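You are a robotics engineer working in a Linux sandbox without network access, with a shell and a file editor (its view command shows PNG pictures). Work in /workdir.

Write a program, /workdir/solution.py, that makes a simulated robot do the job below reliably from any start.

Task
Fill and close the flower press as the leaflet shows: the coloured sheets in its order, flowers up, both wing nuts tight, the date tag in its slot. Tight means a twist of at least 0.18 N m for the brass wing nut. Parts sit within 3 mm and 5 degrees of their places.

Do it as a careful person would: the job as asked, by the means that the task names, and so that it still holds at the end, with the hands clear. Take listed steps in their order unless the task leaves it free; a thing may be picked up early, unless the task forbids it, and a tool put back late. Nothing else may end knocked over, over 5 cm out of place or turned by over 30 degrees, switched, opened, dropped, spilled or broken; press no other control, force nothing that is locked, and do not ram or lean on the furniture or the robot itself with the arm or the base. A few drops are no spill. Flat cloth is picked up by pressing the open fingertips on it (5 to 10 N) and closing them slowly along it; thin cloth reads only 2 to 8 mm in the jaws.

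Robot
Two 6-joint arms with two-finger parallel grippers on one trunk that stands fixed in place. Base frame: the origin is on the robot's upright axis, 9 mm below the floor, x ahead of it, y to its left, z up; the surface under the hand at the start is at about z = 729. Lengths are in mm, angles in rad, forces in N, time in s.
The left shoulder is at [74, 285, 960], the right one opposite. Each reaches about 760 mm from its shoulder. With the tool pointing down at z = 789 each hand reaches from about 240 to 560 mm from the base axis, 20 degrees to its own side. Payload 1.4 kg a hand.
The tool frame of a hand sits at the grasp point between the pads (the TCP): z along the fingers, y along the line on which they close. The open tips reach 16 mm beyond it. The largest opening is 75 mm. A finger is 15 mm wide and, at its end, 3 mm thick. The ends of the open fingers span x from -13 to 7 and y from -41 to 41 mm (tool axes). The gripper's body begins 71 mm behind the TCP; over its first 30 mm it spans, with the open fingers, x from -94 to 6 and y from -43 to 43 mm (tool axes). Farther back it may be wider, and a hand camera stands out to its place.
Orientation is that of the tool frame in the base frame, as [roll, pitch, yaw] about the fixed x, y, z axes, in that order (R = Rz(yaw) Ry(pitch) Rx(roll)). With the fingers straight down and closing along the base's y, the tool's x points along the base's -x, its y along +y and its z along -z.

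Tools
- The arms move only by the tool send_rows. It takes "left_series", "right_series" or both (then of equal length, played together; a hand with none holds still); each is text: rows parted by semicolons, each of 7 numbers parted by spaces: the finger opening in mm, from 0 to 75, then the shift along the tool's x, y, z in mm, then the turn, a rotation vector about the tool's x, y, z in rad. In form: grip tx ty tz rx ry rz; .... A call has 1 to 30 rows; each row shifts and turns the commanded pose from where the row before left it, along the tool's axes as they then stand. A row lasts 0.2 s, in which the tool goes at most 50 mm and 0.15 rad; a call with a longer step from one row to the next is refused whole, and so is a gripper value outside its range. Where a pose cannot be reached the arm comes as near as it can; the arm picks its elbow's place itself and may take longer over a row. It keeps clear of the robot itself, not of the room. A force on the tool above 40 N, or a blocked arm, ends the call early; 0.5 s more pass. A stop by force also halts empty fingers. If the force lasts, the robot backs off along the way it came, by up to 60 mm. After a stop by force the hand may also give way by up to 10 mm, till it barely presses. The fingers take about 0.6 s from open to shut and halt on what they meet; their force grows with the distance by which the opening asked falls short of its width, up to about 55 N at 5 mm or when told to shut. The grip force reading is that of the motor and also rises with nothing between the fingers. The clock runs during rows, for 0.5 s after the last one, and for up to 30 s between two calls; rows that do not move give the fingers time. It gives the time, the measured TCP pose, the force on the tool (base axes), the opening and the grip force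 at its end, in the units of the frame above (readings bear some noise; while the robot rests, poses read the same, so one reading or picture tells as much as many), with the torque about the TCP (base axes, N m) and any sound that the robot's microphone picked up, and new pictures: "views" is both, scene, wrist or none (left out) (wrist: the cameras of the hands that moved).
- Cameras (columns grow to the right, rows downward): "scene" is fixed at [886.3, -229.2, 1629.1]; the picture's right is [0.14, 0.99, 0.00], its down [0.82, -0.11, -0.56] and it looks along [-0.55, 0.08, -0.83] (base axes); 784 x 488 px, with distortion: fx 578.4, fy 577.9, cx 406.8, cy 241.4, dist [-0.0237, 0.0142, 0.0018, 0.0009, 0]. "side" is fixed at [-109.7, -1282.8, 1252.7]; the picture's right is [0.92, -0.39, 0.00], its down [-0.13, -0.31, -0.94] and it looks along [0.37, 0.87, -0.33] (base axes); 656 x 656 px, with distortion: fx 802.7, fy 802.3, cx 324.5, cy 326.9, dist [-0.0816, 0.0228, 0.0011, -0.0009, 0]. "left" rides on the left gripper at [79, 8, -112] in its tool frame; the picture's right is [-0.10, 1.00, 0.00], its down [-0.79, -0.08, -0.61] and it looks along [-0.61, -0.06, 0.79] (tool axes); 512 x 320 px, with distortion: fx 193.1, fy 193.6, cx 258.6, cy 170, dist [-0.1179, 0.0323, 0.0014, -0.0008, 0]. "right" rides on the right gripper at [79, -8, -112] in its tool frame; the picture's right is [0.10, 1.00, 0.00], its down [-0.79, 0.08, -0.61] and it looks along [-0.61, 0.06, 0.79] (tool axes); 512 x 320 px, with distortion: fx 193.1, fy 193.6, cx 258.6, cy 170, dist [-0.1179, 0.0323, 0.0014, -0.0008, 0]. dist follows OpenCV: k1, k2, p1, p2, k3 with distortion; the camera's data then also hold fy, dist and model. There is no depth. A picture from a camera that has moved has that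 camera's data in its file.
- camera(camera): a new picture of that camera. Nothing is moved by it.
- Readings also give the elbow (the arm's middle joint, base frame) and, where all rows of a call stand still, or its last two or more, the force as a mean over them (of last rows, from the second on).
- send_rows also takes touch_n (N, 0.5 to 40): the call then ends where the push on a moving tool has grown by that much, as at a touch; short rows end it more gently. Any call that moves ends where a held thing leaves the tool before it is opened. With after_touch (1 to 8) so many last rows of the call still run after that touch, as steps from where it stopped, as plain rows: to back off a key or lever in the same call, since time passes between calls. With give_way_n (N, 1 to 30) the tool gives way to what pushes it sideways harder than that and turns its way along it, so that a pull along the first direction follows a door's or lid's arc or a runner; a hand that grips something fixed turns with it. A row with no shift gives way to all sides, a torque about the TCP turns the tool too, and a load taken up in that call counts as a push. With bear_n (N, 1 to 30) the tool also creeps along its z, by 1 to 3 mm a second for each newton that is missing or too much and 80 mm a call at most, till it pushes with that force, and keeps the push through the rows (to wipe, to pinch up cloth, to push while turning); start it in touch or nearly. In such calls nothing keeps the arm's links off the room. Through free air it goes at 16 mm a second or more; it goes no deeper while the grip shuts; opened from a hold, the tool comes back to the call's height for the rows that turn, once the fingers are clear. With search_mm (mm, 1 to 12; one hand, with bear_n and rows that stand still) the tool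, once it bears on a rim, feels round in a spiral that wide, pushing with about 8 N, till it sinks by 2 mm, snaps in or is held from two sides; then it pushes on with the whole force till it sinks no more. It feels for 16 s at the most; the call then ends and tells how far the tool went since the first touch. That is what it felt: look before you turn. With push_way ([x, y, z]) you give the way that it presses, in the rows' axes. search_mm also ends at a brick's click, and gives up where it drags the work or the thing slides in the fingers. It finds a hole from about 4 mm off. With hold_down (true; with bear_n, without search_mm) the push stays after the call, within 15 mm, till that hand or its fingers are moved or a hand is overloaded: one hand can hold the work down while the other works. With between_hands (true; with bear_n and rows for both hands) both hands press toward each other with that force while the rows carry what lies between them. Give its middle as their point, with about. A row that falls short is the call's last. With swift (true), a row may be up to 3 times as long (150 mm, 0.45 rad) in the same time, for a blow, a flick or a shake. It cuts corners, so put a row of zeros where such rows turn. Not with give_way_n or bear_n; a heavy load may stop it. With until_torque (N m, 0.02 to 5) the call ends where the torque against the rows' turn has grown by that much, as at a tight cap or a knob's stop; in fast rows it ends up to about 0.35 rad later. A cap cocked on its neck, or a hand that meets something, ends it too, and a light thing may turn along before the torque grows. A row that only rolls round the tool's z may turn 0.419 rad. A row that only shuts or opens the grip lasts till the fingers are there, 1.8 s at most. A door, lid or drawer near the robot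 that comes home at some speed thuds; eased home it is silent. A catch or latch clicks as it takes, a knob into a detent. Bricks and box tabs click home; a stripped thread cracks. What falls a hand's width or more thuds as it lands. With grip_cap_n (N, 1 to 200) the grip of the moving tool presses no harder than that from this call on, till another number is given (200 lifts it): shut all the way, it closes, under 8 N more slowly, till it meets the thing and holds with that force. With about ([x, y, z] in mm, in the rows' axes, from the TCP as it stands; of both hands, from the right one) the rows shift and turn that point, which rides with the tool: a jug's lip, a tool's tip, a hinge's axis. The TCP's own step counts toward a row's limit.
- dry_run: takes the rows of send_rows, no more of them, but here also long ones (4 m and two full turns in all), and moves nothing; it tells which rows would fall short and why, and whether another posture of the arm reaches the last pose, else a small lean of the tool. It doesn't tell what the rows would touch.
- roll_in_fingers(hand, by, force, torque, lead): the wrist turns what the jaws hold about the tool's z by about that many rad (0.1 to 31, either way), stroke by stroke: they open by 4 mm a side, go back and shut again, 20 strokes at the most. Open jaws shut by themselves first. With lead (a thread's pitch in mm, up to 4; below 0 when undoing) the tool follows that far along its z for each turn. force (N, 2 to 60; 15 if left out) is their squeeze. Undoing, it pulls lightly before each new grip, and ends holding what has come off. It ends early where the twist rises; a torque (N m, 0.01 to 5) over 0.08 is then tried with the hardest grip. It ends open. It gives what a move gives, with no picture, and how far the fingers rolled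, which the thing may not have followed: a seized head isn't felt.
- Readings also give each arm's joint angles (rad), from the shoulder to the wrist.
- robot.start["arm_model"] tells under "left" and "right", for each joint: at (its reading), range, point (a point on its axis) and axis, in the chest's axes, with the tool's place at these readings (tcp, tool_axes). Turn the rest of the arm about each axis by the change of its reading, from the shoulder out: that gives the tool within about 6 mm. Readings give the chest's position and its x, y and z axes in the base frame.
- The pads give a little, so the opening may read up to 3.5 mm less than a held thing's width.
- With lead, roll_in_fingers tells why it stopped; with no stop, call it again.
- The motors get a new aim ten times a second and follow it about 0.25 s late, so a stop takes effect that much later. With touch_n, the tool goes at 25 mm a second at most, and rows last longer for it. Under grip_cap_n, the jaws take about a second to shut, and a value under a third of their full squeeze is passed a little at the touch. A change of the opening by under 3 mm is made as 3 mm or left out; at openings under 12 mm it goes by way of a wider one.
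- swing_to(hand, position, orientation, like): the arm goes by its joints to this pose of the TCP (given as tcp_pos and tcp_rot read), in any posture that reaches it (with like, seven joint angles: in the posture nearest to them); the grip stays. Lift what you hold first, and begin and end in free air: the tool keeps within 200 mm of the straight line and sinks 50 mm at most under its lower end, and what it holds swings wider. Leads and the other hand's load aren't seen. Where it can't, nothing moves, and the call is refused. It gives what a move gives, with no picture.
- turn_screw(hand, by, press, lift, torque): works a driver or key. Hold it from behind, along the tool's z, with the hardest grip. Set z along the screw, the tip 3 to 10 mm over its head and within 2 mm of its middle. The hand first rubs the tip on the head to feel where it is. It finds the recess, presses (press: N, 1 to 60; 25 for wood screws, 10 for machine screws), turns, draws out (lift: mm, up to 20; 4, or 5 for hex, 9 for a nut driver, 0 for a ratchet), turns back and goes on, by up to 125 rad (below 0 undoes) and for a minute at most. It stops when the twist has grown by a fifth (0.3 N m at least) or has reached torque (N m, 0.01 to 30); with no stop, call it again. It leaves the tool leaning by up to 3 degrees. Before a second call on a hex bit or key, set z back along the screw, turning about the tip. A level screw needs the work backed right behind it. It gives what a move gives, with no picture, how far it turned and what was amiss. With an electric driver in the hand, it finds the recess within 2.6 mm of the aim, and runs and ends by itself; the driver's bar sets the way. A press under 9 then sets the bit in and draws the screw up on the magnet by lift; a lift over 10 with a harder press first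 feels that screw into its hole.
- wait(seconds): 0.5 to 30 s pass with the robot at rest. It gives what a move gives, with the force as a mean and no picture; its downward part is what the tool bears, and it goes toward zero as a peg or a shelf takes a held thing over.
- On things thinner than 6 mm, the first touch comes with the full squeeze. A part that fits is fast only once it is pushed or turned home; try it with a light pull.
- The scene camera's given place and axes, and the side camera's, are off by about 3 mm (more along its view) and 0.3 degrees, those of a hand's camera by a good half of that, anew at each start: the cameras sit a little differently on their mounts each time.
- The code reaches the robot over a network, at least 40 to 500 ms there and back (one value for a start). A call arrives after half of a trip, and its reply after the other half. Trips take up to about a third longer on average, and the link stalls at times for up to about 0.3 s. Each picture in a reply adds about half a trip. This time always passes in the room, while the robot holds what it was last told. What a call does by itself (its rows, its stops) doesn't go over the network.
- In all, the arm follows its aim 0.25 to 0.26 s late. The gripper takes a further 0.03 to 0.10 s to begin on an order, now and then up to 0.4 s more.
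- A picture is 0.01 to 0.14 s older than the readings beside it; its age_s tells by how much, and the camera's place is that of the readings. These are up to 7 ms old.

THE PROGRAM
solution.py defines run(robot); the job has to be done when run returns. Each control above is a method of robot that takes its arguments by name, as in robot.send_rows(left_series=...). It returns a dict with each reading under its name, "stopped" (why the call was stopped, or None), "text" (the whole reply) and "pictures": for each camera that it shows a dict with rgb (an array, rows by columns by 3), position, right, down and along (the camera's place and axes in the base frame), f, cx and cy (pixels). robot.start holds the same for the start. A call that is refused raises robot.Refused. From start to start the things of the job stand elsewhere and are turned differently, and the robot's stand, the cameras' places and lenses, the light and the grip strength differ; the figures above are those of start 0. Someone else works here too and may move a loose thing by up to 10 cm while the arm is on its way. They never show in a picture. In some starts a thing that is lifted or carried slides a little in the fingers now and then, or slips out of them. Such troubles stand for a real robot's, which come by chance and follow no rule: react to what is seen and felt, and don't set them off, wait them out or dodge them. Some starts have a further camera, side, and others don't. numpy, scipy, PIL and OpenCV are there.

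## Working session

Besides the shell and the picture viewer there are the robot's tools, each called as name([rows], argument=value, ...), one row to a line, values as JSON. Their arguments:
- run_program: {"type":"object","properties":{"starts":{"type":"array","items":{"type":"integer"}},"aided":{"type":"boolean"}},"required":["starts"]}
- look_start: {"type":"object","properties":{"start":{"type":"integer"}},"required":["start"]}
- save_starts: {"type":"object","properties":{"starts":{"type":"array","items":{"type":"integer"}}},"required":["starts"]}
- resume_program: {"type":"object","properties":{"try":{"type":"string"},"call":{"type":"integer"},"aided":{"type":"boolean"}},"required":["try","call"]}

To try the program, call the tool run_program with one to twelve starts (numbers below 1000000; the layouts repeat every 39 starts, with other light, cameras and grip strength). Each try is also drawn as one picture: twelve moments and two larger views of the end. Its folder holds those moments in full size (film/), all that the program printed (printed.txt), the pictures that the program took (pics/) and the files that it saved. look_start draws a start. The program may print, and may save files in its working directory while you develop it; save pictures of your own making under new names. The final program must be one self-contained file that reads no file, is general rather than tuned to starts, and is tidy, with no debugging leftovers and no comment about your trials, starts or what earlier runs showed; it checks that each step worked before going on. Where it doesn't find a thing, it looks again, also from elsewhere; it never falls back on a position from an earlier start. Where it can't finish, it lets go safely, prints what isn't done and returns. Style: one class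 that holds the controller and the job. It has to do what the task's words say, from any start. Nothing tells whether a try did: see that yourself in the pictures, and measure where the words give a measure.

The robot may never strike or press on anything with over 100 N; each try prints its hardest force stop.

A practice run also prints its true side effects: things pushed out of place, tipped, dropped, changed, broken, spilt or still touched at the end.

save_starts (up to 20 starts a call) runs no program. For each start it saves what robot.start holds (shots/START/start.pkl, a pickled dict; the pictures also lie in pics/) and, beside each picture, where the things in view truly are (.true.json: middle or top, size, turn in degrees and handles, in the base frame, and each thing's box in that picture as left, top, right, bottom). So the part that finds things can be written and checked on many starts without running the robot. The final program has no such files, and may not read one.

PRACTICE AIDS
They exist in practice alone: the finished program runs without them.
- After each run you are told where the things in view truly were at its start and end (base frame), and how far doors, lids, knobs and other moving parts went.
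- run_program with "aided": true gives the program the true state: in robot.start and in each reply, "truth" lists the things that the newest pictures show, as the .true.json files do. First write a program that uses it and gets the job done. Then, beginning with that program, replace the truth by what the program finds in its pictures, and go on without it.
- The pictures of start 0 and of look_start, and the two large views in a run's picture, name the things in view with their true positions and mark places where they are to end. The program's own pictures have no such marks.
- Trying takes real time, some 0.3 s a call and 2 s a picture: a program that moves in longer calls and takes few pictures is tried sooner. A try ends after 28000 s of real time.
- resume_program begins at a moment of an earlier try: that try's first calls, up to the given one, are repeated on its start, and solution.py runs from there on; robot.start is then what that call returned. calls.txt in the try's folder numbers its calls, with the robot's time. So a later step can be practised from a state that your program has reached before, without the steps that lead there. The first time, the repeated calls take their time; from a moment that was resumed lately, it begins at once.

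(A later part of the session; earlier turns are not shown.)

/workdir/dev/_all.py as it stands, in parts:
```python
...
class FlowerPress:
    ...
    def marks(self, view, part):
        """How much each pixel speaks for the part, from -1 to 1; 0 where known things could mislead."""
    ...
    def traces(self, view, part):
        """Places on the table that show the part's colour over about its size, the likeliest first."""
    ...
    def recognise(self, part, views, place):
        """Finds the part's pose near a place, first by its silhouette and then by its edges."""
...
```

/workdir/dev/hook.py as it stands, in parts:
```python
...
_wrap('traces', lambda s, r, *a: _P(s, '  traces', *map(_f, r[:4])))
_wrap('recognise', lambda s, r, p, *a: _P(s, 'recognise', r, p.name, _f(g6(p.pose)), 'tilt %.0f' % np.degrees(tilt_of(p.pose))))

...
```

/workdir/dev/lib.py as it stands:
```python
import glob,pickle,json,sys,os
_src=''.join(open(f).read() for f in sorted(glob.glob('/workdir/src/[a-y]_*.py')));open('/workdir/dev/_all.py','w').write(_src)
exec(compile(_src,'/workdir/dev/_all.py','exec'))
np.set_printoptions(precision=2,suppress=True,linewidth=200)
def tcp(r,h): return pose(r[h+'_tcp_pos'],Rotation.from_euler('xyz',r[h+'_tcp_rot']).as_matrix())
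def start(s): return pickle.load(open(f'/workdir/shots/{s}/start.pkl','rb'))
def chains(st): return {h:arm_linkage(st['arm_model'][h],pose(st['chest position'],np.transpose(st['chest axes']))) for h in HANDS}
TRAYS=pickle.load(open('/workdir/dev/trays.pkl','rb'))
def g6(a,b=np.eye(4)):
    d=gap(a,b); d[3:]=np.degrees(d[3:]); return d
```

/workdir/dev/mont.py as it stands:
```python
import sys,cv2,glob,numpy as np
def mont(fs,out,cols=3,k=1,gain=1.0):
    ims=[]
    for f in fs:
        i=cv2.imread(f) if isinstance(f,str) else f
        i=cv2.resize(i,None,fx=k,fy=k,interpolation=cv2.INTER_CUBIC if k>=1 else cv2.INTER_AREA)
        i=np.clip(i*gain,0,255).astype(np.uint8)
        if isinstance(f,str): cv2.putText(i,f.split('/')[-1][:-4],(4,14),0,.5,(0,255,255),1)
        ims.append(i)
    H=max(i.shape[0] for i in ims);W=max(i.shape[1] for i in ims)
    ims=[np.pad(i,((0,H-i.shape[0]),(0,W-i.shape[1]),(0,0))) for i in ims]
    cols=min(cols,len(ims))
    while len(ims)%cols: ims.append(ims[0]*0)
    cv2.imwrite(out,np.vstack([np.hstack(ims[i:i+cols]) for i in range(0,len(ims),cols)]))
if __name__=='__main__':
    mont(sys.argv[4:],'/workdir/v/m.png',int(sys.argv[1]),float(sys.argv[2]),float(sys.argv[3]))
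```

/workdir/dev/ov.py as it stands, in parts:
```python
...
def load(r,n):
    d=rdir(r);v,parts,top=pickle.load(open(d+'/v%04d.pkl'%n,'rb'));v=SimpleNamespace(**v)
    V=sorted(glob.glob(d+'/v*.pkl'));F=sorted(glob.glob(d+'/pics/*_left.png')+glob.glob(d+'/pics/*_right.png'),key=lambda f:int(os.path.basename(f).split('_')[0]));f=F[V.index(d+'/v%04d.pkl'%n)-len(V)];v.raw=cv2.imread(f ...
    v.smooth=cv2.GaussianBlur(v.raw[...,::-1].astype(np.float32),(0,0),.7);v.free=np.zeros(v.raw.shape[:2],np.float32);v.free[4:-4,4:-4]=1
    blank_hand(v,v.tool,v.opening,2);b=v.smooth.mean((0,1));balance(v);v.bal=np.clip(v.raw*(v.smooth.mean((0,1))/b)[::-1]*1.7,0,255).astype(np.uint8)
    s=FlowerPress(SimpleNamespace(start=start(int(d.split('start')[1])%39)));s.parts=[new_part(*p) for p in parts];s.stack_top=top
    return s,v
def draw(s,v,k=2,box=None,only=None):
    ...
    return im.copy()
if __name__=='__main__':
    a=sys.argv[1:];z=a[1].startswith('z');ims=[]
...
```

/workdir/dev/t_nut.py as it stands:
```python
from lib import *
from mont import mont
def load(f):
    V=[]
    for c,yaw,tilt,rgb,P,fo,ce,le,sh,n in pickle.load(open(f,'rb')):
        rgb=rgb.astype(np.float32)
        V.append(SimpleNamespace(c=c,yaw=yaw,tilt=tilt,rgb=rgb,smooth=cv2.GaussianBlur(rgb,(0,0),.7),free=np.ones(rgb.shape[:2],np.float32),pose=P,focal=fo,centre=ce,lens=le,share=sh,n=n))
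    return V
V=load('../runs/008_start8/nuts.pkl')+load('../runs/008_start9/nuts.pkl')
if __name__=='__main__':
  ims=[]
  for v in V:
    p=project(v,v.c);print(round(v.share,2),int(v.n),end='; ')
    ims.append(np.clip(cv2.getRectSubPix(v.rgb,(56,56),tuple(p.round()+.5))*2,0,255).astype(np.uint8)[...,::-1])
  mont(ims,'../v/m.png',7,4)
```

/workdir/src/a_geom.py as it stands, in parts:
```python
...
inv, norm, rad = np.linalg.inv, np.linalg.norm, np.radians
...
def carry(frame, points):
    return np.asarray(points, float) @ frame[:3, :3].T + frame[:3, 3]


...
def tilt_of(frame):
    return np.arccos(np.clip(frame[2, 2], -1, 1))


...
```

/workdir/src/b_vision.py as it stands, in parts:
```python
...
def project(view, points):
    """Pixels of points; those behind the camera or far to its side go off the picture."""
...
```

```bash
cd /workdir && head -70 runs/020_start40/dbg.txt | cut -c1-150; cd dev; python3 ov.py 020_40 18 20 22 24
```

```text
3 t8  look r [-65.3 -224.8 195.5 -0.7 -1.3 3.4] n557 0.98 inn [-4.6 4.7 3.7] o75.0 F [1.1 -0.4 0.8] tz-0.03
5 t12  look r [-30.1 -247.1 122.3 -70.4 1.1 0.2] n430 0.99 inn [-1.5 -0.1 -1.2] o40.0 F [0.6 0.7 1.6] tz-0.07
7 t17  look r [-69.8 -80.1 123.0 0.2 0.1 0.2] n584 0.98 inn [0.9 -1.8 -0.8] o10.0 F [2.2 0.9 0.3] tz0.03
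10 t26  look l [-65.1 235.1 198.1 -1.3 3.7 -1.0] n577 0.98 inn [-3.8 4.1 6.6] o75.0 F [0.9 -0.6 1.6] tz0.02
12 t31  look l [-32.2 248.9 125.5 69.8 -0.4 0.3] n411 0.99 inn [-3.3 3.4 -0.3] o40.0 F [-0.6 -0.3 1.2] tz0.04
14 t35  look l [-74.8 79.5 121.9 0.1 0.3 0.0] n587 0.97 inn [-3.4 0.3 -1.9] o10.0 F [-4.6 0.8 0.1] tz0.04
14 t35    refit tag [-113.0 -0.0 -0.0 0.0 0.0 0.1] n144 0.91 step [0.0 -0.0 -0.0 0.0 0.0 0.1]
14 t35    refit washer [-113.0 55.1 9.0 0.0 0.0 0.0] n155 1.00 step [-0.0 0.1 0.0 0.0 0.0 0.0]
14 t35    refit washer [-113.0 -54.9 9.0 -0.0 -0.0 -0.0] n153 1.00 step [0.0 0.1 0.0 -0.0 -0.0 -0.0]
14 t35    refit yellow sheet [-123.0 -245.0 10.0 -0.0 0.0 0.0] n308 1.00 step [-0.0 -0.0 0.0 -0.0 0.0 0.0]
14 t35    refit green sheet [-33.0 -245.0 10.0 -0.0 -0.0 -0.0] n322 0.99 step [-0.0 -0.0 0.0 -0.0 -0.0 -0.0]
14 t35    refit pink sheet [56.9 -245.0 10.0 -0.0 -0.0 0.0] n252 0.99 step [-0.1 -0.0 -0.0 -0.0 -0.0 0.0]
14 t35    refit blue sheet [146.9 -245.0 10.0 -0.0 -0.0 0.0] n179 0.96 step [-0.1 -0.0 -0.0 -0.0 -0.0 0.0]
14 t35    refit spacer [-123.1 245.1 10.0 0.0 -0.0 -0.0] n284 0.98 step [-0.1 0.1 0.0 0.0 -0.0 -0.0]
14 t35    refit spacer [-33.0 245.1 10.0 0.0 0.0 -0.1] n260 0.99 step [-0.0 0.1 0.0 0.0 0.0 -0.1]
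14 t35    refit spacer [57.0 245.0 10.0 0.0 -0.0 -0.1] n189 0.98 step [-0.0 0.0 -0.0 0.0 -0.0 -0.1]
14 t35    refit spacer [146.9 245.0 10.0 0.0 -0.0 -0.1] n134 0.95 step [-0.1 -0.0 -0.0 0.0 -0.0 -0.1]
14 t35    refit spacer [85.0 0.0 10.0 -0.0 -0.0 0.0] n91 0.96 step [0.0 0.0 -0.0 -0.0 -0.0 0.0]
14 t35    refit top [167.0 0.0 10.0 0.0 0.0 -0.0] n32 1.00 step [0.0 0.0 0.0 0.0 0.0 -0.0]
14 t35 find nut
14 t35   traces [-157.3 -51.1 4.6] [-186.9 16.3 -5.6]
17 t46  look r [-150.9 -61.7 49.4 -60.1 0.7 0.0] n153 0.99 inn [1.0 -1.5 -0.9] o74.8 F [-0.3 0.1 2.1] tz-0.05
20 t53  look r [-151.9 -42.1 50.4 59.9 0.2 -0.1] n147 0.97 inn [0.3 -0.1 0.2] o74.8 F [-0.9 -0.2 1.5] tz-0.04
20 t53   traces [-181.4 8.8 2.9] [-156.2 -51.8 4.6] [-193.5 8.9 -5.6] [-82.6 -187.3 9.7]
20 t53   traces [-158.4 -53.9 4.6]
20 t53 recognise False nut [0.0 0.0 0.0 0.0 0.0 0.0] tilt 0
23 t66  look l [-191.6 8.9 41.2 -120.0 -0.2 -0.8] n125 0.93 inn [-3.0 0.3 0.9] o74.8 F [0.7 0.1 1.7] tz0.04
26 t74  look l [-179.1 21.8 37.8 29.7 0.2 -0.3] n138 0.92 inn [0.3 0.0 0.1] o74.8 F [0.1 -0.7 2.5] tz0.03
26 t74   traces [-185.8 5.4 -5.6] [-75.8 -186.7 8.0] [-70.7 -288.6 6.3]
26 t74   traces [-156.4 -52.5 4.6] [-184.4 10.2 -5.6] [-63.2 -186.8 8.0] [-155.7 288.9 6.3]
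26 t74 recognise False nut [0.0 0.0 0.0 0.0 0.0 0.0] tilt 0
26 t74   traces
26 t74   traces [-180.4 9.4 2.9] [-157.0 -50.8 4.6] [-90.4 -286.8 11.4] [10.8 -286.8 11.4]
29 t87  look r [-96.9 -294.6 54.2 -120.3 0.4 0.5] n276 0.99 inn [-0.5 0.3 -0.7] o74.8 F [-0.1 0.2 1.9] tz-0.01
31 t94  look r [-80.7 -284.8 55.4 0.1 -0.4 -0.6] n366 0.99 inn [0.2 0.8 -0.2] o74.8 F [-1.4 0.3 1.2] tz-0.01
31 t94   traces
31 t94   traces
31 t94   traces [-158.1 -54.0 4.6] [-184.2 2.1 -5.6]
31 t94   traces
31 t94   traces [-157.7 -53.2 4.6] [-181.4 8.8 2.9] [-69.6 -287.7 8.0] [-86.3 -186.9 9.7]
33 t101  look r [-74.4 -296.5 53.3 -120.4 0.0 -0.3] n301 1.00 inn [-0.0 0.6 0.5] o74.8 F [-0.6 0.9 1.6] tz-0.04
36 t108  look r [-61.0 -285.1 51.7 -0.1 -0.4 -0.3] n353 0.98 inn [-0.2 0.4 -0.5] o74.8 F [-3.5 0.9 1.8] tz0.00
36 t108   traces
36 t108   traces
38 t112   traces [-182.2 5.9 1.2] [-157.0 -53.7 4.6] [-76.4 -286.6 9.7] [-77.9 -187.0 9.7]
39 t112   traces [-182.8 20.9 -3.9] [-155.5 -48.1 4.6]
41 t118  look r [-139.9 -140.9 119.2 -90.0 0.2 -0.0] n360 0.98 inn [0.1 -0.2 1.0] o74.8 F [0.0 0.3 1.4] tz0.00
41 t118   traces [-157.6 -52.1 4.6]
44 t126  look r [-140.4 -119.7 120.1 89.9 0.2 -0.4] n346 0.98 inn [0.1 0.3 0.4] o74.8 F [-0.5 0.3 1.5] tz-0.02
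44 t126   traces [-186.5 16.6 -5.6] [-157.3 -51.1 4.6]
47 t140  look l [-145.6 120.8 120.4 -120.0 0.2 -0.2] n304 0.98 inn [-0.2 -0.9 0.7] o74.8 F [-0.1 0.2 2.1] tz0.03
47 t140   traces [-187.7 3.0 -5.6] [20.4 -188.2 6.3]
50 t150  look r [21.3 -199.3 51.2 -90.0 -0.1 -0.2] n372 1.00 inn [0.4 -0.2 0.8] o74.8 F [-0.1 0.5 2.4] tz-0.05
52 t157  look r [23.7 -182.8 49.2 29.9 -0.2 -0.5] n389 0.94 inn [-2.0 -1.1 -1.3] o74.8 F [-1.0 0.5 1.4] tz-0.01
52 t157   traces
52 t157   traces [-113.3 -27.7 8.0] [-7.8 75.6 48.8] [-109.4 41.7 8.0]
54 t164  look r [-105.2 -36.0 53.6 -60.0 0.0 -0.1] n193 0.96 inn [0.4 -0.4 0.3] o74.8 F [0.0 0.4 2.1] tz-0.03
56 t170  look r [-109.3 -17.4 52.9 60.0 -0.1 -0.2] n157 0.92 inn [0.2 0.7 0.2] o74.8 F [0.9 0.8 2.6] tz-0.04
56 t170   traces [-186.6 8.0 -5.6] [-157.4 -53.5 4.6] [-75.1 -186.5 9.7]
56 t170   traces [-186.8 14.5 -5.6] [-157.5 -51.1 4.6]
59 t180  look l [-133.3 138.9 120.8 60.0 0.0 -0.5] n296 0.98 inn [0.2 0.1 0.4] o74.8 F [0.3 0.4 1.3] tz-0.01
59 t180   traces [55.7 -42.4 9.7]
62 t191  look r [43.2 -41.9 52.9 -0.4 24.6 -0.3] n362 0.93 inn [0.5 0.6 1.1] o74.8 F [-3.0 -0.8 1.3] tz-0.03
64 t197  look r [52.3 -50.6 56.5 60.1 24.7 0.2] n268 0.93 inn [0.5 -0.0 0.6] o74.8 F [0.7 -0.3 1.7] tz-0.03
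64 t197   traces
64 t197   traces [-108.6 -28.8 8.0]
66 t205  look r [72.6 -129.1 112.8 -0.3 24.8 -0.6] n440 0.98 inn [-0.1 0.3 0.6] o74.8 F [-0.1 0.7 1.4] tz-0.04
66 t205   traces
68 t209  look r [89.6 -162.8 109.4 60.2 24.1 -0.3] n375 0.96 inn [-0.8 0.5 -1.2] o74.8 F [3.1 0.7 0.5] tz-0.04
68 t209   traces [-153.9 -36.1 4.6] [-113.8 -27.4 8.0] [-176.3 7.9 4.6]Traceback (most recent call last):
  File "/workdir/dev/ov.py", line 23, in <module>
    s,v=load(a[0],n);r=int(a[1][1:]) if z else 0
        ~~~~^^^^^^^^
  File "/workdir/dev/ov.py", line 5, in load
    d=rdir(r);v,parts,top=pickle.load(open(d+'/v%04d.pkl'%n,'rb'));v=SimpleNamespace(**v)
                                      ~~~~^^^^^^^^^^^^^^^^^^^^^^^
FileNotFoundError: [Errno 2] No such file or directory: '/workdir/runs/020_start40/v0018.pkl'
```

View /workdir/v/m.png

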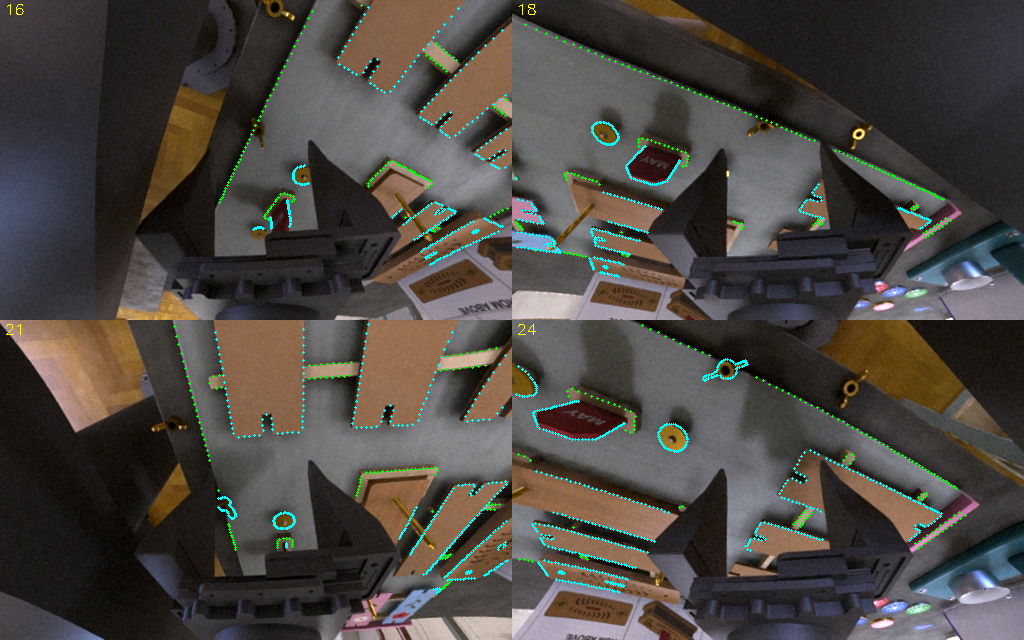

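```bash
cd /workdir && grep -n "recognise" runs/0*/dbg.txt | cut -c1-150; cat dev/t_nut2.py | head -40; cd dev; python3 ov.py 020_40 17 20 23 26
```

```text
runs/014_start46/dbg.txt:27:20 t50 recognise True nut [-61.3 59.0 -0.0 -0.0 0.0 76.0] tilt 0
runs/014_start46/dbg.txt:35:26 t67 recognise True nut [-174.9 -74.0 -0.1 -0.0 0.0 89.1] tilt 0
runs/015_start46/dbg.txt:27:20 t53 recognise True nut [-61.0 59.1 0.0 -0.0 -0.0 77.0] tilt 0
runs/015_start46/dbg.txt:35:26 t71 recognise True nut [-175.0 -73.8 -0.1 -0.0 0.0 88.4] tilt 0
runs/015_start46/dbg.txt:105:76 t155 recognise True pink sheet [61.9 -236.5 10.0 -0.0 -0.0 1.2] tilt 0
runs/015_start46/dbg.txt:324:221 t377 recognise False spacer [58.6 243.7 16.9 -0.4 -0.1 -0.4] tilt 0
runs/015_start46/dbg.txt:330:227 t395 recognise True spacer [64.3 235.3 9.9 -0.0 -0.0 2.8] tilt 0
runs/015_start46/dbg.txt:407:283 t482 recognise False spacer [63.1 235.7 11.6 0.1 0.3 2.6] tilt 0
runs/015_start46/dbg.txt:413:289 t500 recognise True spacer [64.3 218.4 9.9 -0.0 -0.0 2.7] tilt 0
runs/015_start46/dbg.txt:692:474 t780 recognise False top [127.2 -0.1 10.0 0.0 0.0 0.0] tilt 0
runs/015_start46/dbg.txt:697:478 t788 recognise False top [127.2 -0.1 10.0 0.0 0.0 0.0] tilt 0
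runs/015_start46/dbg.txt:704:484 t801 recognise False top [127.2 -0.1 10.0 0.0 0.0 0.0] tilt 0
runs/015_start46/dbg.txt:710:490 t817 recognise False top [127.2 -0.1 10.0 0.0 0.0 0.0] tilt 0
runs/015_start46/dbg.txt:715:494 t826 recognise False top [127.2 -0.1 10.0 0.0 0.0 0.0] tilt 0
runs/015_start46/dbg.txt:721:499 t836 recognise False top [127.2 -0.1 10.0 0.0 0.0 0.0] tilt 0
runs/015_start46/dbg.txt:726:503 t845 recognise False top [127.2 -0.1 10.0 0.0 0.0 0.0] tilt 0
runs/015_start46/dbg.txt:733:511 t868 recognise False top [127.2 -0.1 10.0 0.0 0.0 0.0] tilt 0
runs/015_start46/dbg.txt:750:530 t920 recognise False top [127.2 -0.1 10.0 0.0 0.0 0.0] tilt 0
runs/015_start46/dbg.txt:757:536 t934 recognise False top [127.2 -0.1 10.0 0.0 0.0 0.0] tilt 0
runs/015_start46/dbg.txt:762:542 t951 recognise False top [127.2 -0.1 10.0 0.0 0.0 0.0] tilt 0
runs/015_start46/dbg.txt:769:550 t972 recognise False top [127.2 -0.1 10.0 0.0 0.0 0.0] tilt 0
runs/015_start46/dbg.txt:775:556 t992 recognise True top [143.3 1.4 10.0 -0.0 -0.0 1.1] tilt 0
runs/015_start46/dbg.txt:837:600 t1057 recognise False top [0.3 0.1 43.5 -0.3 -0.3 -0.3] tilt 0
runs/015_start46/dbg.txt:842:604 t1067 recognise False top [0.3 0.1 43.5 -0.3 -0.3 -0.3] tilt 0
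runs/015_start46/dbg.txt:847:609 t1080 recognise False top [0.3 0.1 43.5 -0.3 -0.3 -0.3] tilt 0
runs/015_start46/dbg.txt:854:615 t1095 recognise False top [0.3 0.1 43.5 -0.3 -0.3 -0.3] tilt 0
runs/015_start46/dbg.txt:863:624 t1124 recognise False top [0.3 0.1 43.5 -0.3 -0.3 -0.3] tilt 0
runs/015_start46/dbg.txt:868:628 t1134 recognise False top [0.3 0.1 43.5 -0.3 -0.3 -0.3] tilt 0
runs/015_start46/dbg.txt:873:633 t1148 recognise False top [0.3 0.1 43.5 -0.3 -0.3 -0.3] tilt 0
runs/015_start46/dbg.txt:880:639 t1163 recognise False top [0.3 0.1 43.5 -0.3 -0.3 -0.3] tilt 0
runs/015_start46/dbg.txt:885:644 t1177 recognise True top [-30.1 18.7 -63.2 -32.8 -39.3 20.5] tilt 51
runs/015_start46/dbg.txt:893:650 t1212 recognise False top [-30.1 18.7 -63.2 -32.8 -39.3 20.5] tilt 51
runs/015_start46/dbg.txt:898:656 t1228 recognise True top [-30.2 -17.6 -60.9 -62.9 18.8 1.8] tilt 66
runs/015_start46/dbg.txt:906:663 t1264 recognise False top [-30.2 -17.6 -60.9 -62.9 18.8 1.8] tilt 66
runs/015_start46/dbg.txt:911:668 t1279 recognise False top [-30.2 -17.6 -60.9 -62.9 18.8 1.8] tilt 66
runs/015_start46/dbg.txt:916:672 t1290 recognise False top [-30.2 -17.6 -60.9 -62.9 18.8 1.8] tilt 66
runs/015_start46/dbg.txt:923:679 t1312 recognise False top [-30.2 -17.6 -60.9 -62.9 18.8 1.8] tilt 66
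runs/015_start46/dbg.txt:933:689 t1339 recognise False top [-30.2 -17.6 -60.9 -62.9 18.8 1.8] tilt 66
runs/015_start46/dbg.txt:938:694 t1353 recognise False top [-30.2 -17.6 -60.9 -62.9 18.8 1.8] tilt 66
runs/015_start46/dbg.txt:943:698 t1365 recognise False top [-30.2 -17.6 -60.9 -62.9 18.8 1.8] tilt 66
runs/015_start46/dbg.txt:950:705 t1384 recognise False top [-30.2 -17.6 -60.9 -62.9 18.8 1.8] tilt 66
runs/015_start46/dbg.txt:955:711 t1402 recognise False top [-30.2 -17.6 -60.9 -62.9 18.8 1.8] tilt 66
runs/015_start46/dbg.txt:961:717 t1418 recognise False top [-30.2 -17.6 -60.9 -62.9 18.8 1.8] tilt 66
runs/015_start46/dbg.txt:966:721 t1427 recognise False top [-30.2 -17.6 -60.9 -62.9 18.8 1.8] tilt 66
runs/015_start46/dbg.txt:972:726 t1436 recognise False top [-30.2 -17.6 -60.9 -62.9 18.8 1.8] tilt 66
runs/015_start46/dbg.txt:977:730 t1446 recognise False top [-30.2 -17.6 -60.9 -62.9 18.8 1.8] tilt 66
runs/015_start46/dbg.txt:984:737 t1464 recognise False top [-30.2 -17.6 -60.9 -62.9 18.8 1.8] tilt 66
runs/015_start46/dbg.txt:995:751 t1502 recognise False top [-30.2 -17.6 -60.9 -62.9 18.8 1.8] tilt 66
runs/015_start46/dbg.txt:1002:759 t1524 recognise False top [-30.2 -17.6 -60.9 -62.9 18.8 1.8] tilt 66
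runs/015_start46/dbg.txt:1009:765 t1539 recognise False top [-30.2 -17.6 -60.9 -62.9 18.8 1.8] tilt 66
runs/015_start46/dbg.txt:1014:771 t1555 recognise False top [-30.2 -17.6 -60.9 -62.9 18.8 1.8] tilt 66
runs/015_start46/dbg.txt:1021:779 t1577 recognise True top [79.0 -19.8 -42.1 -7.2 61.0 -111.5] tilt 51
runs/015_start46/dbg.txt:1029:786 t1609 recognise False top [79.0 -19.8 -42.1 -7.2 61.0 -111.5] tilt 51
runs/015_start46/dbg.txt:1034:790 t1618 recognise False top [79.0 -19.8 -42.1 -7.2 61.0 -111.5] tilt 51
runs/015_start46/dbg.txt:1039:795 t1632 recognise True top [35.1 2.8 -40.0 -55.5 46.1 -136.8] tilt 54
runs/015_start46/dbg.txt:1047:802 t1654 recognise False top [35.1 2.8 -40.0 -55.5 46.1 -136.8] tilt 54
runs/015_start46/dbg.txt:1052:806 t1663 recognise False top [35.1 2.8 -40.0 -55.5 46.1 -136.8] tilt 54
runs/015_start46/dbg.txt:1057:811 t1678 recognise False top [35.1 2.8 -40.0 -55.5 46.1 -136.8] tilt 54
runs/015_start46/dbg.txt:1064:817 t1692 recognise False top [35.1 2.8 -40.0 -55.5 46.1 -136.8] tilt 54
runs/015_start46/dbg.txt:1069:823 t1711 recognise False top [35.1 2.8 -40.0 -55.5 46.1 -136.8] tilt 54
runs/015_start46/dbg.txt:1074:828 t1726 recognise False top [35.1 2.8 -40.0 -55.5 46.1 -136.8] tilt 54
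runs/015_start46/dbg.txt:1080:834 t1742 recognise False top [35.1 2.8 -40.0 -55.5 46.1 -136.8] tilt 54
runs/015_start46/dbg.txt:1085:838 t1751 recognise False top [35.1 2.8 -40.0 -55.5 46.1 -136.8] tilt 54
runs/015_start46/dbg.txt:1091:843 t1760 recognise False top [35.1 2.8 -40.0 -55.5 46.1 -136.8] tilt 54
runs/015_start46/dbg.txt:1096:847 t1769 recognise False top [35.1 2.8 -40.0 -55.5 46.1 -136.8] tilt 54
runs/015_start46/dbg.txt:1103:854 t1788 recognise False top [35.1 2.8 -40.0 -55.5 46.1 -136.8] tilt 54
runs/015_start46/dbg.txt:1114:868 t1825 recognise True top [-15.6 -26.7 -52.1 -10.3 -89.0 -154.0] tilt 60
runs/015_start46/dbg.txt:1122:875 t1865 recognise False top [-15.6 -26.7 -52.1 -10.3 -89.0 -154.0] tilt 60
runs/015_start46/dbg.txt:1127:880 t1879 recognise False top [-15.6 -26.7 -52.1 -10.3 -89.0 -154.0] tilt 60
runs/015_start46/dbg.txt:1132:884 t1891 recognise False top [-15.6 -26.7 -52.1 -10.3 -89.0 -154.0] tilt 60
runs/015_start46/dbg.txt:1139:890 t1906 recognise False top [-15.6 -26.7 -52.1 -10.3 -89.0 -154.0] tilt 60
runs/015_start46/dbg.txt:1144:895 t1920 recognise True top [-27.5 46.3 -53.3 43.4 -30.4 -160.3] tilt 36
runs/016_start39/dbg.txt:27:20 t54 recognise True nut [-59.2 3.0 -0.1 -0.0 -0.0 75.3] tilt 0
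runs/016_start39/dbg.txt:35:26 t70 recognise True nut [-62.0 -119.0 -0.1 -0.0 -0.0 49.8] tilt 0
runs/016_start39/dbg.txt:400:260 t432 recognise True spacer [69.3 243.9 9.9 0.0 -0.0 -0.1] tilt 0
runs/016_start39/dbg.txt:585:384 t625 recognise True nut [-58.6 3.1 -0.1 0.0 0.0 77.7] tilt 0
runs/016_start39/dbg.txt:612:407 t668 recognise True nut [-58.1 3.0 -0.1 -0.0 0.0 76.7] tilt 0
runs/016_start39/dbg.txt:625:416 t692 recognise True nut [-57.8 3.3 -0.0 0.0 0.0 78.3] tilt 0
runs/016_start39/dbg.txt:638:425 t716 recognise True nut [-57.7 3.2 -0.0 0.0 0.0 77.6] tilt 0
runs/016_start39/dbg.txt:663:446 t757 recognise True nut [-54.6 2.0 -0.0 0.0 0.0 79.3] tilt 0
runs/016_start39/dbg.txt:674:453 t779 recognise True nut [-55.0 1.6 -0.1 -0.0 0.0 74.6] tilt 0
runs/016_start39/dbg.txt:687:462 t804 recognise True nut [-54.9 2.2 -0.0 -0.0 0.0 77.9] tilt 0
runs/016_start39/dbg.txt:698:469 t826 recognise True nut [-54.6 2.0 -0.1 0.0 0.0 78.9] tilt 0
runs/016_start39/dbg.txt:711:478 t850 recognise True nut [-54.5 1.5 -0.0 0.0 0.0 76.5] tilt 0
runs/016_start45/dbg.txt:26:18 t52 recognise False nut [0.0 0.0 0.0 0.0 0.0 0.0] tilt 0
runs/016_start45/dbg.txt:42:30 t92 recognise True nut [-175.6 78.8 -0.1 -0.0 0.0 45.2] tilt 0
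runs/016_start45/dbg.txt:53:38 t119 recognise False nut [0.0 0.0 0.0 0.0 0.0 0.0] tilt 0
runs/016_start45/dbg.txt:88:73 t240 recognise False nut [0.0 0.0 0.0 0.0 0.0 0.0] tilt 0
runs/016_start45/dbg.txt:107:92 t306 recognise False nut [0.0 0.0 0.0 0.0 0.0 0.0] tilt 0
runs/016_start45/dbg.txt:112:96 t317 recognise False nut [0.0 0.0 0.0 0.0 0.0 0.0] tilt 0
runs/016_start45/dbg.txt:139:125 t410 recognise False nut [0.0 0.0 0.0 0.0 0.0 0.0] tilt 0
runs/016_start45/dbg.txt:144:130 t428 recognise False nut [0.0 0.0 0.0 0.0 0.0 0.0] tilt 0
runs/016_start45/dbg.txt:150:136 t446 recognise False nut [0.0 0.0 0.0 0.0 0.0 0.0] tilt 0
runs/016_start45/dbg.txt:155:140 t459 recognise False nut [0.0 0.0 0.0 0.0 0.0 0.0] tilt 0
runs/016_start45/dbg.txt:170:157 t512 recognise False nut [0.0 0.0 0.0 0.0 0.0 0.0] tilt 0
runs/016_start45/dbg.txt:177:163 t531 recognise False nut [0.0 0.0 0.0 0.0 0.0 0.0] tilt 0
runs/016_start45/dbg.txt:182:167 t543 recognise False nut [0.0 0.0 0.0 0.0 0.0 0.0] tilt 0
runs/016_start45/dbg.txt:213:201 t668 recognise False nut [0.0 0.0 0.0 0.0 0.0 0.0] tilt 0
runs/016_start45/dbg.txt:234:224 t744 recognise False nut [0.0 0.0 0.0 0.0 0.0 0.0] tilt 0
runs/016_start45/dbg.txt:239:229 t763 recognise False nut [0.0 0.0 0.0 0.0 0.0 0.0] tilt 0
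runs/016_start45/dbg.txt:244:234 t776 recognise False nut [0.0 0.0 0.0 0.0 0.0 0.0] tilt 0
runs/016_start45/dbg.txt:255:246 t816 recognise False nut [0.0 0.0 0.0 0.0 0.0 0.0] tilt 0
runs/016_start45/dbg.txt:262:252 t835 recognise False nut [0.0 0.0 0.0 0.0 0.0 0.0] tilt 0
runs/016_start46/dbg.txt:27:20 t53 recognise True nut [-61.2 59.1 -0.1 -0.0 -0.0 76.2] tilt 0
runs/016_start46/dbg.txt:35:26 t71 recognise True nut [-174.9 -74.0 -0.0 -0.0 -0.0 89.2] tilt 0
runs/016_start46/dbg.txt:181:127 t252 recognise True yellow sheet [48.1 0.0 19.7 0.3 11.3 0.1] tilt 11
runs/016_start46/dbg.txt:201:146 t303 recognise True yellow sheet [48.1 0.6 19.5 0.0 11.3 0.2] tilt 11
runs/016_start46/dbg.txt:207:152 t330 recognise True yellow sheet [48.2 0.6 19.7 0.1 11.9 0.2] tilt 12
runs/016_start46/dbg.txt:213:158 t356 recognise True yellow sheet [47.8 -0.1 19.1 0.6 11.8 0.5] tilt 12
runs/016_start46/dbg.txt:219:164 t383 recognise True yellow sheet [47.8 0.3 19.1 0.5 12.3 0.4] tilt 12
runs/016_start46/dbg.txt:225:170 t410 recognise True yellow sheet [48.1 0.5 19.7 0.3 11.5 0.3] tilt 11
runs/016_start46/dbg.txt:231:176 t436 recognise True yellow sheet [47.8 0.8 18.9 0.3 11.7 0.4] tilt 12
runs/016_start46/dbg.txt:237:182 t462 recognise True yellow sheet [48.0 0.0 19.4 0.4 11.7 0.4] tilt 12
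runs/016_start46/dbg.txt:243:188 t489 recognise True yellow sheet [48.1 0.6 19.7 0.2 11.5 0.2] tilt 12
runs/017_start39/dbg.txt:321:302 t1229 recognise True tag [-66.7 2.6 4.7 1.3 -79.4 -2.2] tilt 79
runs/017_start39/dbg.txt:349:328 t1286 recognise True tag [-66.3 2.1 6.3 1.0 -81.4 -3.2] tilt 81
runs/017_start39/dbg.txt:374:350 t1331 recognise False tag [-36.8 -251.0 10.0 8.4 -29.6 30.3] tilt 30
runs/017_start39/dbg.txt:401:387 t1432 recognise True tag [-64.2 -267.5 0.4 -25.3 84.1 20.4] tilt 87
runs/017_start39/dbg.txt:409:393 t1455 recognise False tag [-64.2 -267.5 0.4 -25.3 84.1 20.4] tilt 87
runs/017_start39/dbg.txt:436:430 t1555 recognise True tag [-64.1 -267.5 0.5 -25.4 83.8 20.3] tilt 87
runs/017_start39/dbg.txt:463:453 t1600 recognise True tag [20.8 -249.9 2.7 -4.8 -89.8 -4.1] tilt 90
runs/017_start39/dbg.txt:488:476 t1646 recognise True tag [-77.6 -273.3 -0.2 -23.8 83.7 22.9] tilt 86
runs/017_start39/dbg.txt:496:481 t1668 recognise True tag [-77.5 -272.9 0.5 -26.2 83.7 20.2] tilt 87
runs/017_start39/dbg.txt:521:502 t1712 recognise True tag [21.6 -249.4 2.5 -3.1 -89.4 -2.2] tilt 89
runs/017_start39/dbg.txt:551:528 t1765 recognise True tag [-24.5 -249.0 1.4 124.8 -1.5 125.7] tilt 90
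runs/019_start44/dbg.txt:27:20 t63 recognise True nut [-76.2 -26.2 -0.0 -0.0 0.0 2.5] tilt 0
runs/019_start44/dbg.txt:39:31 t102 recognise True nut [-153.8 13.6 -0.0 -0.0 -0.0 -83.5] tilt 0
runs/019_start44/dbg.txt:219:143 t363 recognise True spacer [-16.6 243.4 9.9 0.0 0.0 -0.3] tilt 0
runs/019_start44/dbg.txt:280:182 t455 recognise True blue sheet [115.9 -245.9 10.0 -0.0 -0.0 -0.1] tilt 0
runs/019_start44/dbg.txt:304:198 t496 recognise True blue sheet [93.5 -245.6 10.0 0.0 0.0 -0.2] tilt 0
runs/019_start44/dbg.txt:440:282 t691 recognise True spacer [63.4 245.3 9.9 -0.0 -0.0 -0.5] tilt 0
runs/019_start44/dbg.txt:461:296 t735 recognise True spacer [-31.3 243.6 9.9 0.0 -0.0 -0.5] tilt 0
runs/019_start44/dbg.txt:539:344 t843 recognise True top [108.9 -9.6 9.9 -0.0 0.0 -32.2] tilt 0
runs/019_start44/dbg.txt:690:437 t1040 recognise True nut [-153.6 13.0 -0.1 0.0 -0.0 -83.3] tilt 0
runs/019_start44/dbg.txt:724:461 t1098 recognise True nut [-153.2 14.0 -0.1 0.0 -0.0 -83.7] tilt 0
runs/019_start44/dbg.txt:758:485 t1157 recognise True nut [-153.1 12.5 -0.1 0.0 -0.0 -83.4] tilt 0
runs/019_start44/dbg.txt:795:511 t1219 recognise True nut [-153.2 12.9 -0.0 0.0 -0.0 -83.2] tilt 0
runs/019_start44/dbg.txt:832:537 t1280 recognise True nut [-153.8 13.3 -0.1 0.0 -0.0 -83.4] tilt 0
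runs/019_start44/dbg.txt:866:561 t1338 recognise True nut [-153.1 13.7 -0.1 0.0 -0.0 -84.4] tilt 0
runs/019_start44/dbg.txt:903:587 t1401 recognise True nut [-151.8 15.6 -0.1 -0.0 -0.0 -84.0] tilt 0
runs/019_start44/dbg.txt:940:613 t1463 recognise True nut [-151.8 15.8 -0.0 -0.0 -0.0 -84.4] tilt 0
runs/019_start44/dbg.txt:977:639 t1524 recognise True nut [-152.1 15.9 -0.0 -0.0 -0.0 -84.1] tilt 0
runs/019_start45/dbg.txt:29:18 t50 recognise True nut [-175.0 79.4 -0.1 -0.0 0.0 41.7] tilt 0
runs/019_start45/dbg.txt:38:24 t68 recognise False nut [0.0 0.0 0.0 0.0 0.0 0.0] tilt 0
runs/019_start45/dbg.txt:43:29 t83 recognise False nut [0.0 0.0 0.0 0.0 0.0 0.0] tilt 0
runs/019_start46/dbg.txt:27:20 t54 recognise True nut [-61.0 59.0 -0.0 -0.0 -0.0 76.1] tilt 0
runs/019_start46/dbg.txt:35:26 t71 recognise True nut [-175.1 -74.1 -0.0 -0.0 -0.0 89.4] tilt 0
runs/019_start46/dbg.txt:494:301 t506 recognise True top [144.7 -1.3 9.9 0.0 -0.0 -2.8] tilt 0
runs/019_start46/dbg.txt:580:356 t602 recognise True washer [-112.9 54.2 9.0 -0.0 -0.0 -22.2] tilt 0
runs/019_start47/dbg.txt:27:18 t54 recognise True nut [43.3 131.9 -0.1 0.0 -0.0 87.8] tilt 0
runs/019_start47/dbg.txt:34:24 t75 recognise True nut [-189.5 -77.0 -2.1 -44.7 -105.9 -36.6] tilt 112
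runs/019_start47/dbg.txt:479:299 t621 recognise True top [144.3 6.1 9.9 0.0 -0.0 16.2] tilt 0
runs/019_start47/dbg.txt:595:373 t775 recognise True washer [-114.8 -58.9 8.4 58.1 -20.7 -2.4] tilt 62
runs/019_start47/dbg.txt:691:435 t903 recognise True nut [42.7 131.9 -0.1 0.0 -0.0 89.1] tilt 0
runs/019_start47/dbg.txt:734:465 t971 recognise True nut [42.7 133.6 -0.1 0.0 -0.0 89.0] tilt 0
runs/019_start47/dbg.txt:775:493 t1035 recognise True nut [43.3 132.6 -0.0 -0.0 -0.0 89.0] tilt 0
runs/019_start47/dbg.txt:821:523 t1103 recognise False nut [43.6 125.2 61.8 -3.9 5.5 88.8] tilt 6
runs/020_start40/dbg.txt:26:20 t53 recognise False nut [0.0 0.0 0.0 0.0 0.0 0.0] tilt 0
runs/020_start40/dbg.txt:31:26 t74 recognise False nut [0.0 0.0 0.0 0.0 0.0 0.0] tilt 0
runs/020_start40/dbg.txt:76:72 t221 recognise True nut [-157.2 -52.5 -0.0 -0.0 0.0 -34.0] tilt 0
runs/020_start40/dbg.txt:83:78 t242 recognise False nut [0.0 0.0 0.0 0.0 0.0 0.0] tilt 0
runs/020_start40/dbg.txt:171:181 t552 recognise False nut [0.0 0.0 0.0 0.0 0.0 0.0] tilt 0
runs/020_start42/dbg.txt:27:20 t55 recognise True nut [-66.8 -30.7 -0.0 -0.0 0.0 22.4] tilt 0
runs/020_start42/dbg.txt:34:24 t70 recognise False nut [0.0 0.0 0.0 0.0 0.0 0.0] tilt 0
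runs/020_start42/dbg.txt:52:39 t114 recognise True nut [-188.1 -39.5 -4.9 11.5 -5.3 -49.4] tilt 12
runs/020_start43/dbg.txt:27:19 t57 recognise True nut [-59.1 121.2 -0.0 -0.0 0.0 55.5] tilt 0
runs/020_start43/dbg.txt:42:35 t111 recognise True nut [-188.2 -138.3 -4.6 -10.7 -9.2 88.3] tilt 13
runs/020_start45/dbg.txt:29:18 t50 recognise True nut [-175.1 79.4 -0.1 -0.0 -0.0 41.7] tilt 0
runs/020_start45/dbg.txt:38:24 t68 recognise False nut [0.0 0.0 0.0 0.0 0.0 0.0] tilt 0
runs/020_start47/dbg.txt:27:18 t54 recognise True nut [43.3 132.0 -0.0 0.0 -0.0 88.0] tilt 0
runs/020_start47/dbg.txt:34:24 t76 recognise True nut [-187.0 -74.1 -2.9 -43.7 -102.3 -14.8] tilt 111
runs/020_start48/dbg.txt:27:20 t55 recognise True nut [-154.0 -93.0 -0.1 -0.0 0.0 81.7] tilt 0
runs/020_start48/dbg.txt:40:32 t94 recognise True nut [-183.9 142.8 0.3 -14.3 -111.9 12.8] tilt 112
from t_nut import *
def sil(v,frame,pieces,o,k=4,n=56):
    im=np.zeros((n*k,n*k),np.uint8)
    for p in pieces: cv2.fillConvexPoly(im,cv2.convexHull((((project(v,carry(frame,p))-o+.5)*k-.5)*16).astype(np.int32)),255,8,4)
    return cv2.resize(im,(n,n),interpolation=cv2.INTER_AREA)/255.
G={}
for v in V:
    v.o=project(v,v.c).round().astype(int)-28;v.b=brassiness(v.smooth[v.o[1]:v.o[1]+56,v.o[0]:v.o[0]+56]);G.setdefault(tuple(v.c),[]).append(v)
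Rs=Rotation.random(1200,random_state=0).as_matrix();F={}
for c,vs in G.items():
    def sc(f): return sum((sil(v,f,NUT_PIECES,v.o,1)*(2*v.b-1)).sum() for v in vs)
    F[c]=max((pose(c,R)@pose(-NUT_MIDDLE) for R in Rs),key=sc)
x=np.r_[np.ravel(nut_pieces.__defaults__[0]),2.6,6.5,5.2,8];x0=x.copy()
mk=lambda x:nut_pieces(x[:16].reshape(-1,2),x[16],((x[17],0),(x[18],x[19])))
for it in range(8):
    P=mk(x);J=[];r=[];W=[]
    for ci,(c,vs) in enumerate(G.items()):
        for k in range(2):
            f=fit_edges([(v,outline(v,F[c],P,'brass')) for v in vs],np.array(c),(3,3,3,.3,.3,.3),(3,2));F[c]=f.motion@F[c]
        if it==7: print(c,carry(F[c],(0,0,7.5)),np.degrees(tilt_of(F[c])),f.share,f.swell)
        for v in vs:
            e=outline(v,F[c],P,'brass');px,n,t,fl=edge_pixels(v,e);o,s=edge_offsets(v,e,px,n,2);q=px+o[:,None]*n
            def dist(x,Fr=F[c]):
                H=[cv2.convexHull(project(v,carry(Fr,p)).astype(np.float32)) for p in mk(x)]
                return np.array([max(cv2.pointPolygonTest(h,tuple(p),True) for h in H) for p in q])
            d=dist(x);Jp=np.zeros((len(d),24));Jp[:,6*ci:6*ci+6]=np.transpose([(dist(x,nudge(F[c],u*.003))-d)/.003 for u in np.eye(6)])
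            J.append(np.c_[np.transpose([(dist(x+.02*u)-d)/.02 for u in np.eye(len(x))]),Jp]);r.append(d);W.append(t*s/(1+(d/.6)**2))
    J=np.vstack(J);r=np.concatenate(r);W=np.concatenate(W)
    x=x-np.linalg.solve(J.T@(J*W[:,None])+.5*np.eye(44),J.T@(W*r)+.5*np.r_[x-x0,np.zeros(24)])[:20]
print(x,np.sqrt((W*r*r).sum()/W.sum()))
ims=[]
for v in V:
    im=cv2.resize(np.clip(v.rgb[v.o[1]:v.o[1]+56,v.o[0]:v.o[0]+56]*2,0,255).astype(np.uint8)[...,::-1],None,fx=4,fy=4,interpolation=cv2.INTER_CUBIC)
    for p in project(v,outline(v,F[tuple(v.c)],mk(x),'brass')[:,:3]): cv2.circle(im,tuple(((p-v.o+.5)*4).astype(int).tolist()),1,(255,255,0),-1)
    ims.append(im)
mont(ims[::2],'../v/m.png',5)
```

View /workdir/v/m.png

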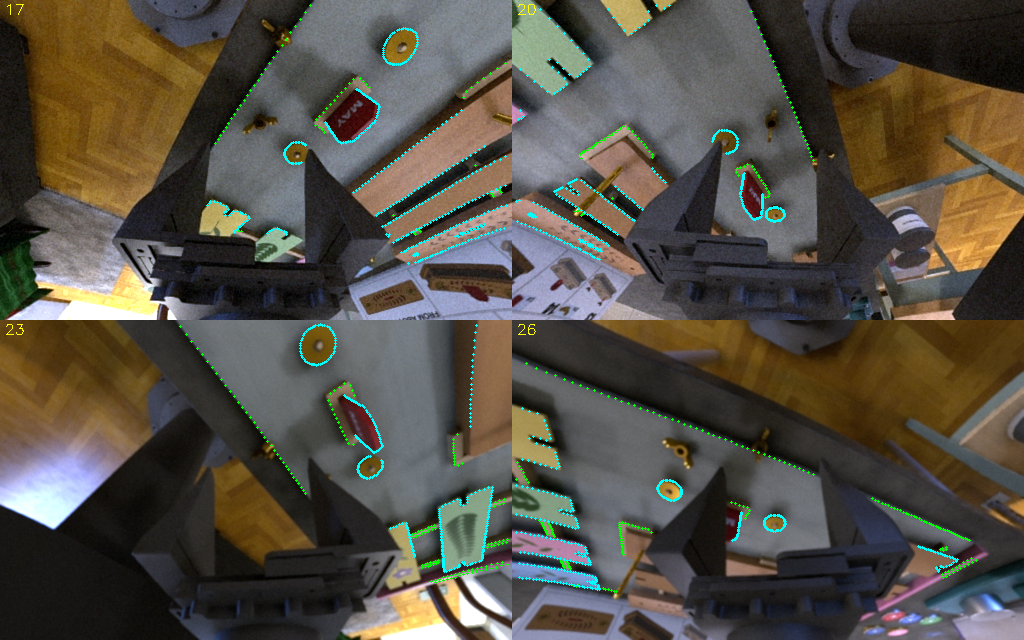

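```bash
cd /workdir/dev && cat > t_rec.py <<'E'
from ov import *
import re,time
def cases(pat='*'):
    out=[]
    for f in sorted(glob.glob('/workdir/runs/%s/dbg.txt'%pat)):
        r=f.split('/')[-2].replace('start','');L=open(f).read().split('\n');looks=[];tr=[]
        for l in L:
            if '=====' in l and '016_39' not in r: break
            if '=====' in l: break
            if '  look ' in l: looks.append(int(l.split()[0]))
            if 'recognise' in l and ' nut ' in l:
                out.append((r,looks[-2:],'True' in l))
    return out
def prep(r,ns):
    V=[]
    for n in ns:
        s,v=load(r,n);V.append(v)
    part=next(p for p in s.parts if p.kind=='nut' and p.state=='lost')
    s.tray=TRAYS[int(r.split('_')[1])%39]
    aim=np.mean([carry(v.tool,(10,0,45)) for v in V],0)
    T=[t for v in V for t in s.traces(v,part)]
    place=min(T,key=lambda t:norm((t-aim)[:2])) if T else aim
    return s,V,part,place
if __name__=='__main__':
    ims=[];C=[c for p in sys.argv[1:] for c in cases(p) if c[0]!='016_45' or c[1][1]<40]
    for r,ns,was in C:
        s,V,part,place=prep(r,ns);M=[s.marks(v,part) for v in V];t=time.time();ok=s.recognise(part,V,place)
        print(r,ns,was,ok,place,g6(part.pose),'tilt %.0f'%np.degrees(tilt_of(part.pose)),'%.2f %.1fs'%(part.fit.share,time.time()-t))
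        for v,m,n in zip(V,M,ns):
            c=project(v,place);a=draw(s,v,3,(*c,28),[part] if ok else []);b=v.bal;v.bal=np.repeat(((m+1)*127).astype(np.uint8)[...,None],3,2);fx=s.fixed;s.fixed=fx[:1];mm=draw(s,v,3,(*c,28),[]);s.fixed=fx
            cv2.putText(a,'%s:%d'%(r,n),(2,10),0,.35,(0,255,0) if ok else (0,0,255),1);ims+=[a,mm]
    mont(ims,'/workdir/v/m.png',8)
E
python3 t_rec.py '020_start4[0235]'
```

```text
020_40 [17, 20] False False [-155.96  -51.51    4.6 ] [0. 0. 0. 0. 0. 0.] tilt 0 0.97 0.8s
020_40 [23, 26] False False [-184.31   10.21   -5.6 ] [0. 0. 0. 0. 0. 0.] tilt 0 0.29 0.8s
020_40 [70, 72] True True [-156.83  -52.18    4.6 ] [-157.19  -52.44   -0.04   -0.     -0.    -34.2 ] tilt 0 0.95 0.8s
020_40 [75, 78] False False [-183.68   10.21   -5.6 ] [0. 0. 0. 0. 0. 0.] tilt 0 0.28 0.8s
020_40 [178, 181] False False [126.  -42.7   6.3] [0. 0. 0. 0. 0. 0.] tilt 0 0.29 0.8s
020_42 [17, 20] True True [-66.95 -31.07   4.6 ] [-66.76 -30.73  -0.08  -0.     0.    22.46] tilt 0 0.93 0.8s
020_42 [22, 24] False False [-188.77  -36.32   -5.6 ] [0. 0. 0. 0. 0. 0.] tilt 0 0.35 0.8s
020_42 [37, 39] True True [-189.58  -42.84   -5.6 ] [-189.49  -41.42   -3.61  -31.18    4.19  -46.06] tilt 31 0.67 0.9s
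020_43 [16, 19] True True [-58.83 121.55   4.6 ] [-59.13 121.22  -0.06  -0.     0.    55.46] tilt 0 0.92 0.8s
020_43 [32, 35] True True [-188.71 -137.33   -5.6 ] [-188.17 -138.28   -4.63  -10.67   -9.37   88.32] tilt 13 0.72 0.8s
020_45 [16, 18] True True [-176.09   79.94    4.6 ] [-175.08   79.36   -0.08   -0.     -0.     41.78] tilt 0 0.80 0.8s
020_45 [21, 24] False True [-197.9   165.97   -5.6 ] [-200.97  167.05   -9.05   -0.      0.     90.64] tilt 0 0.44 0.8s
```

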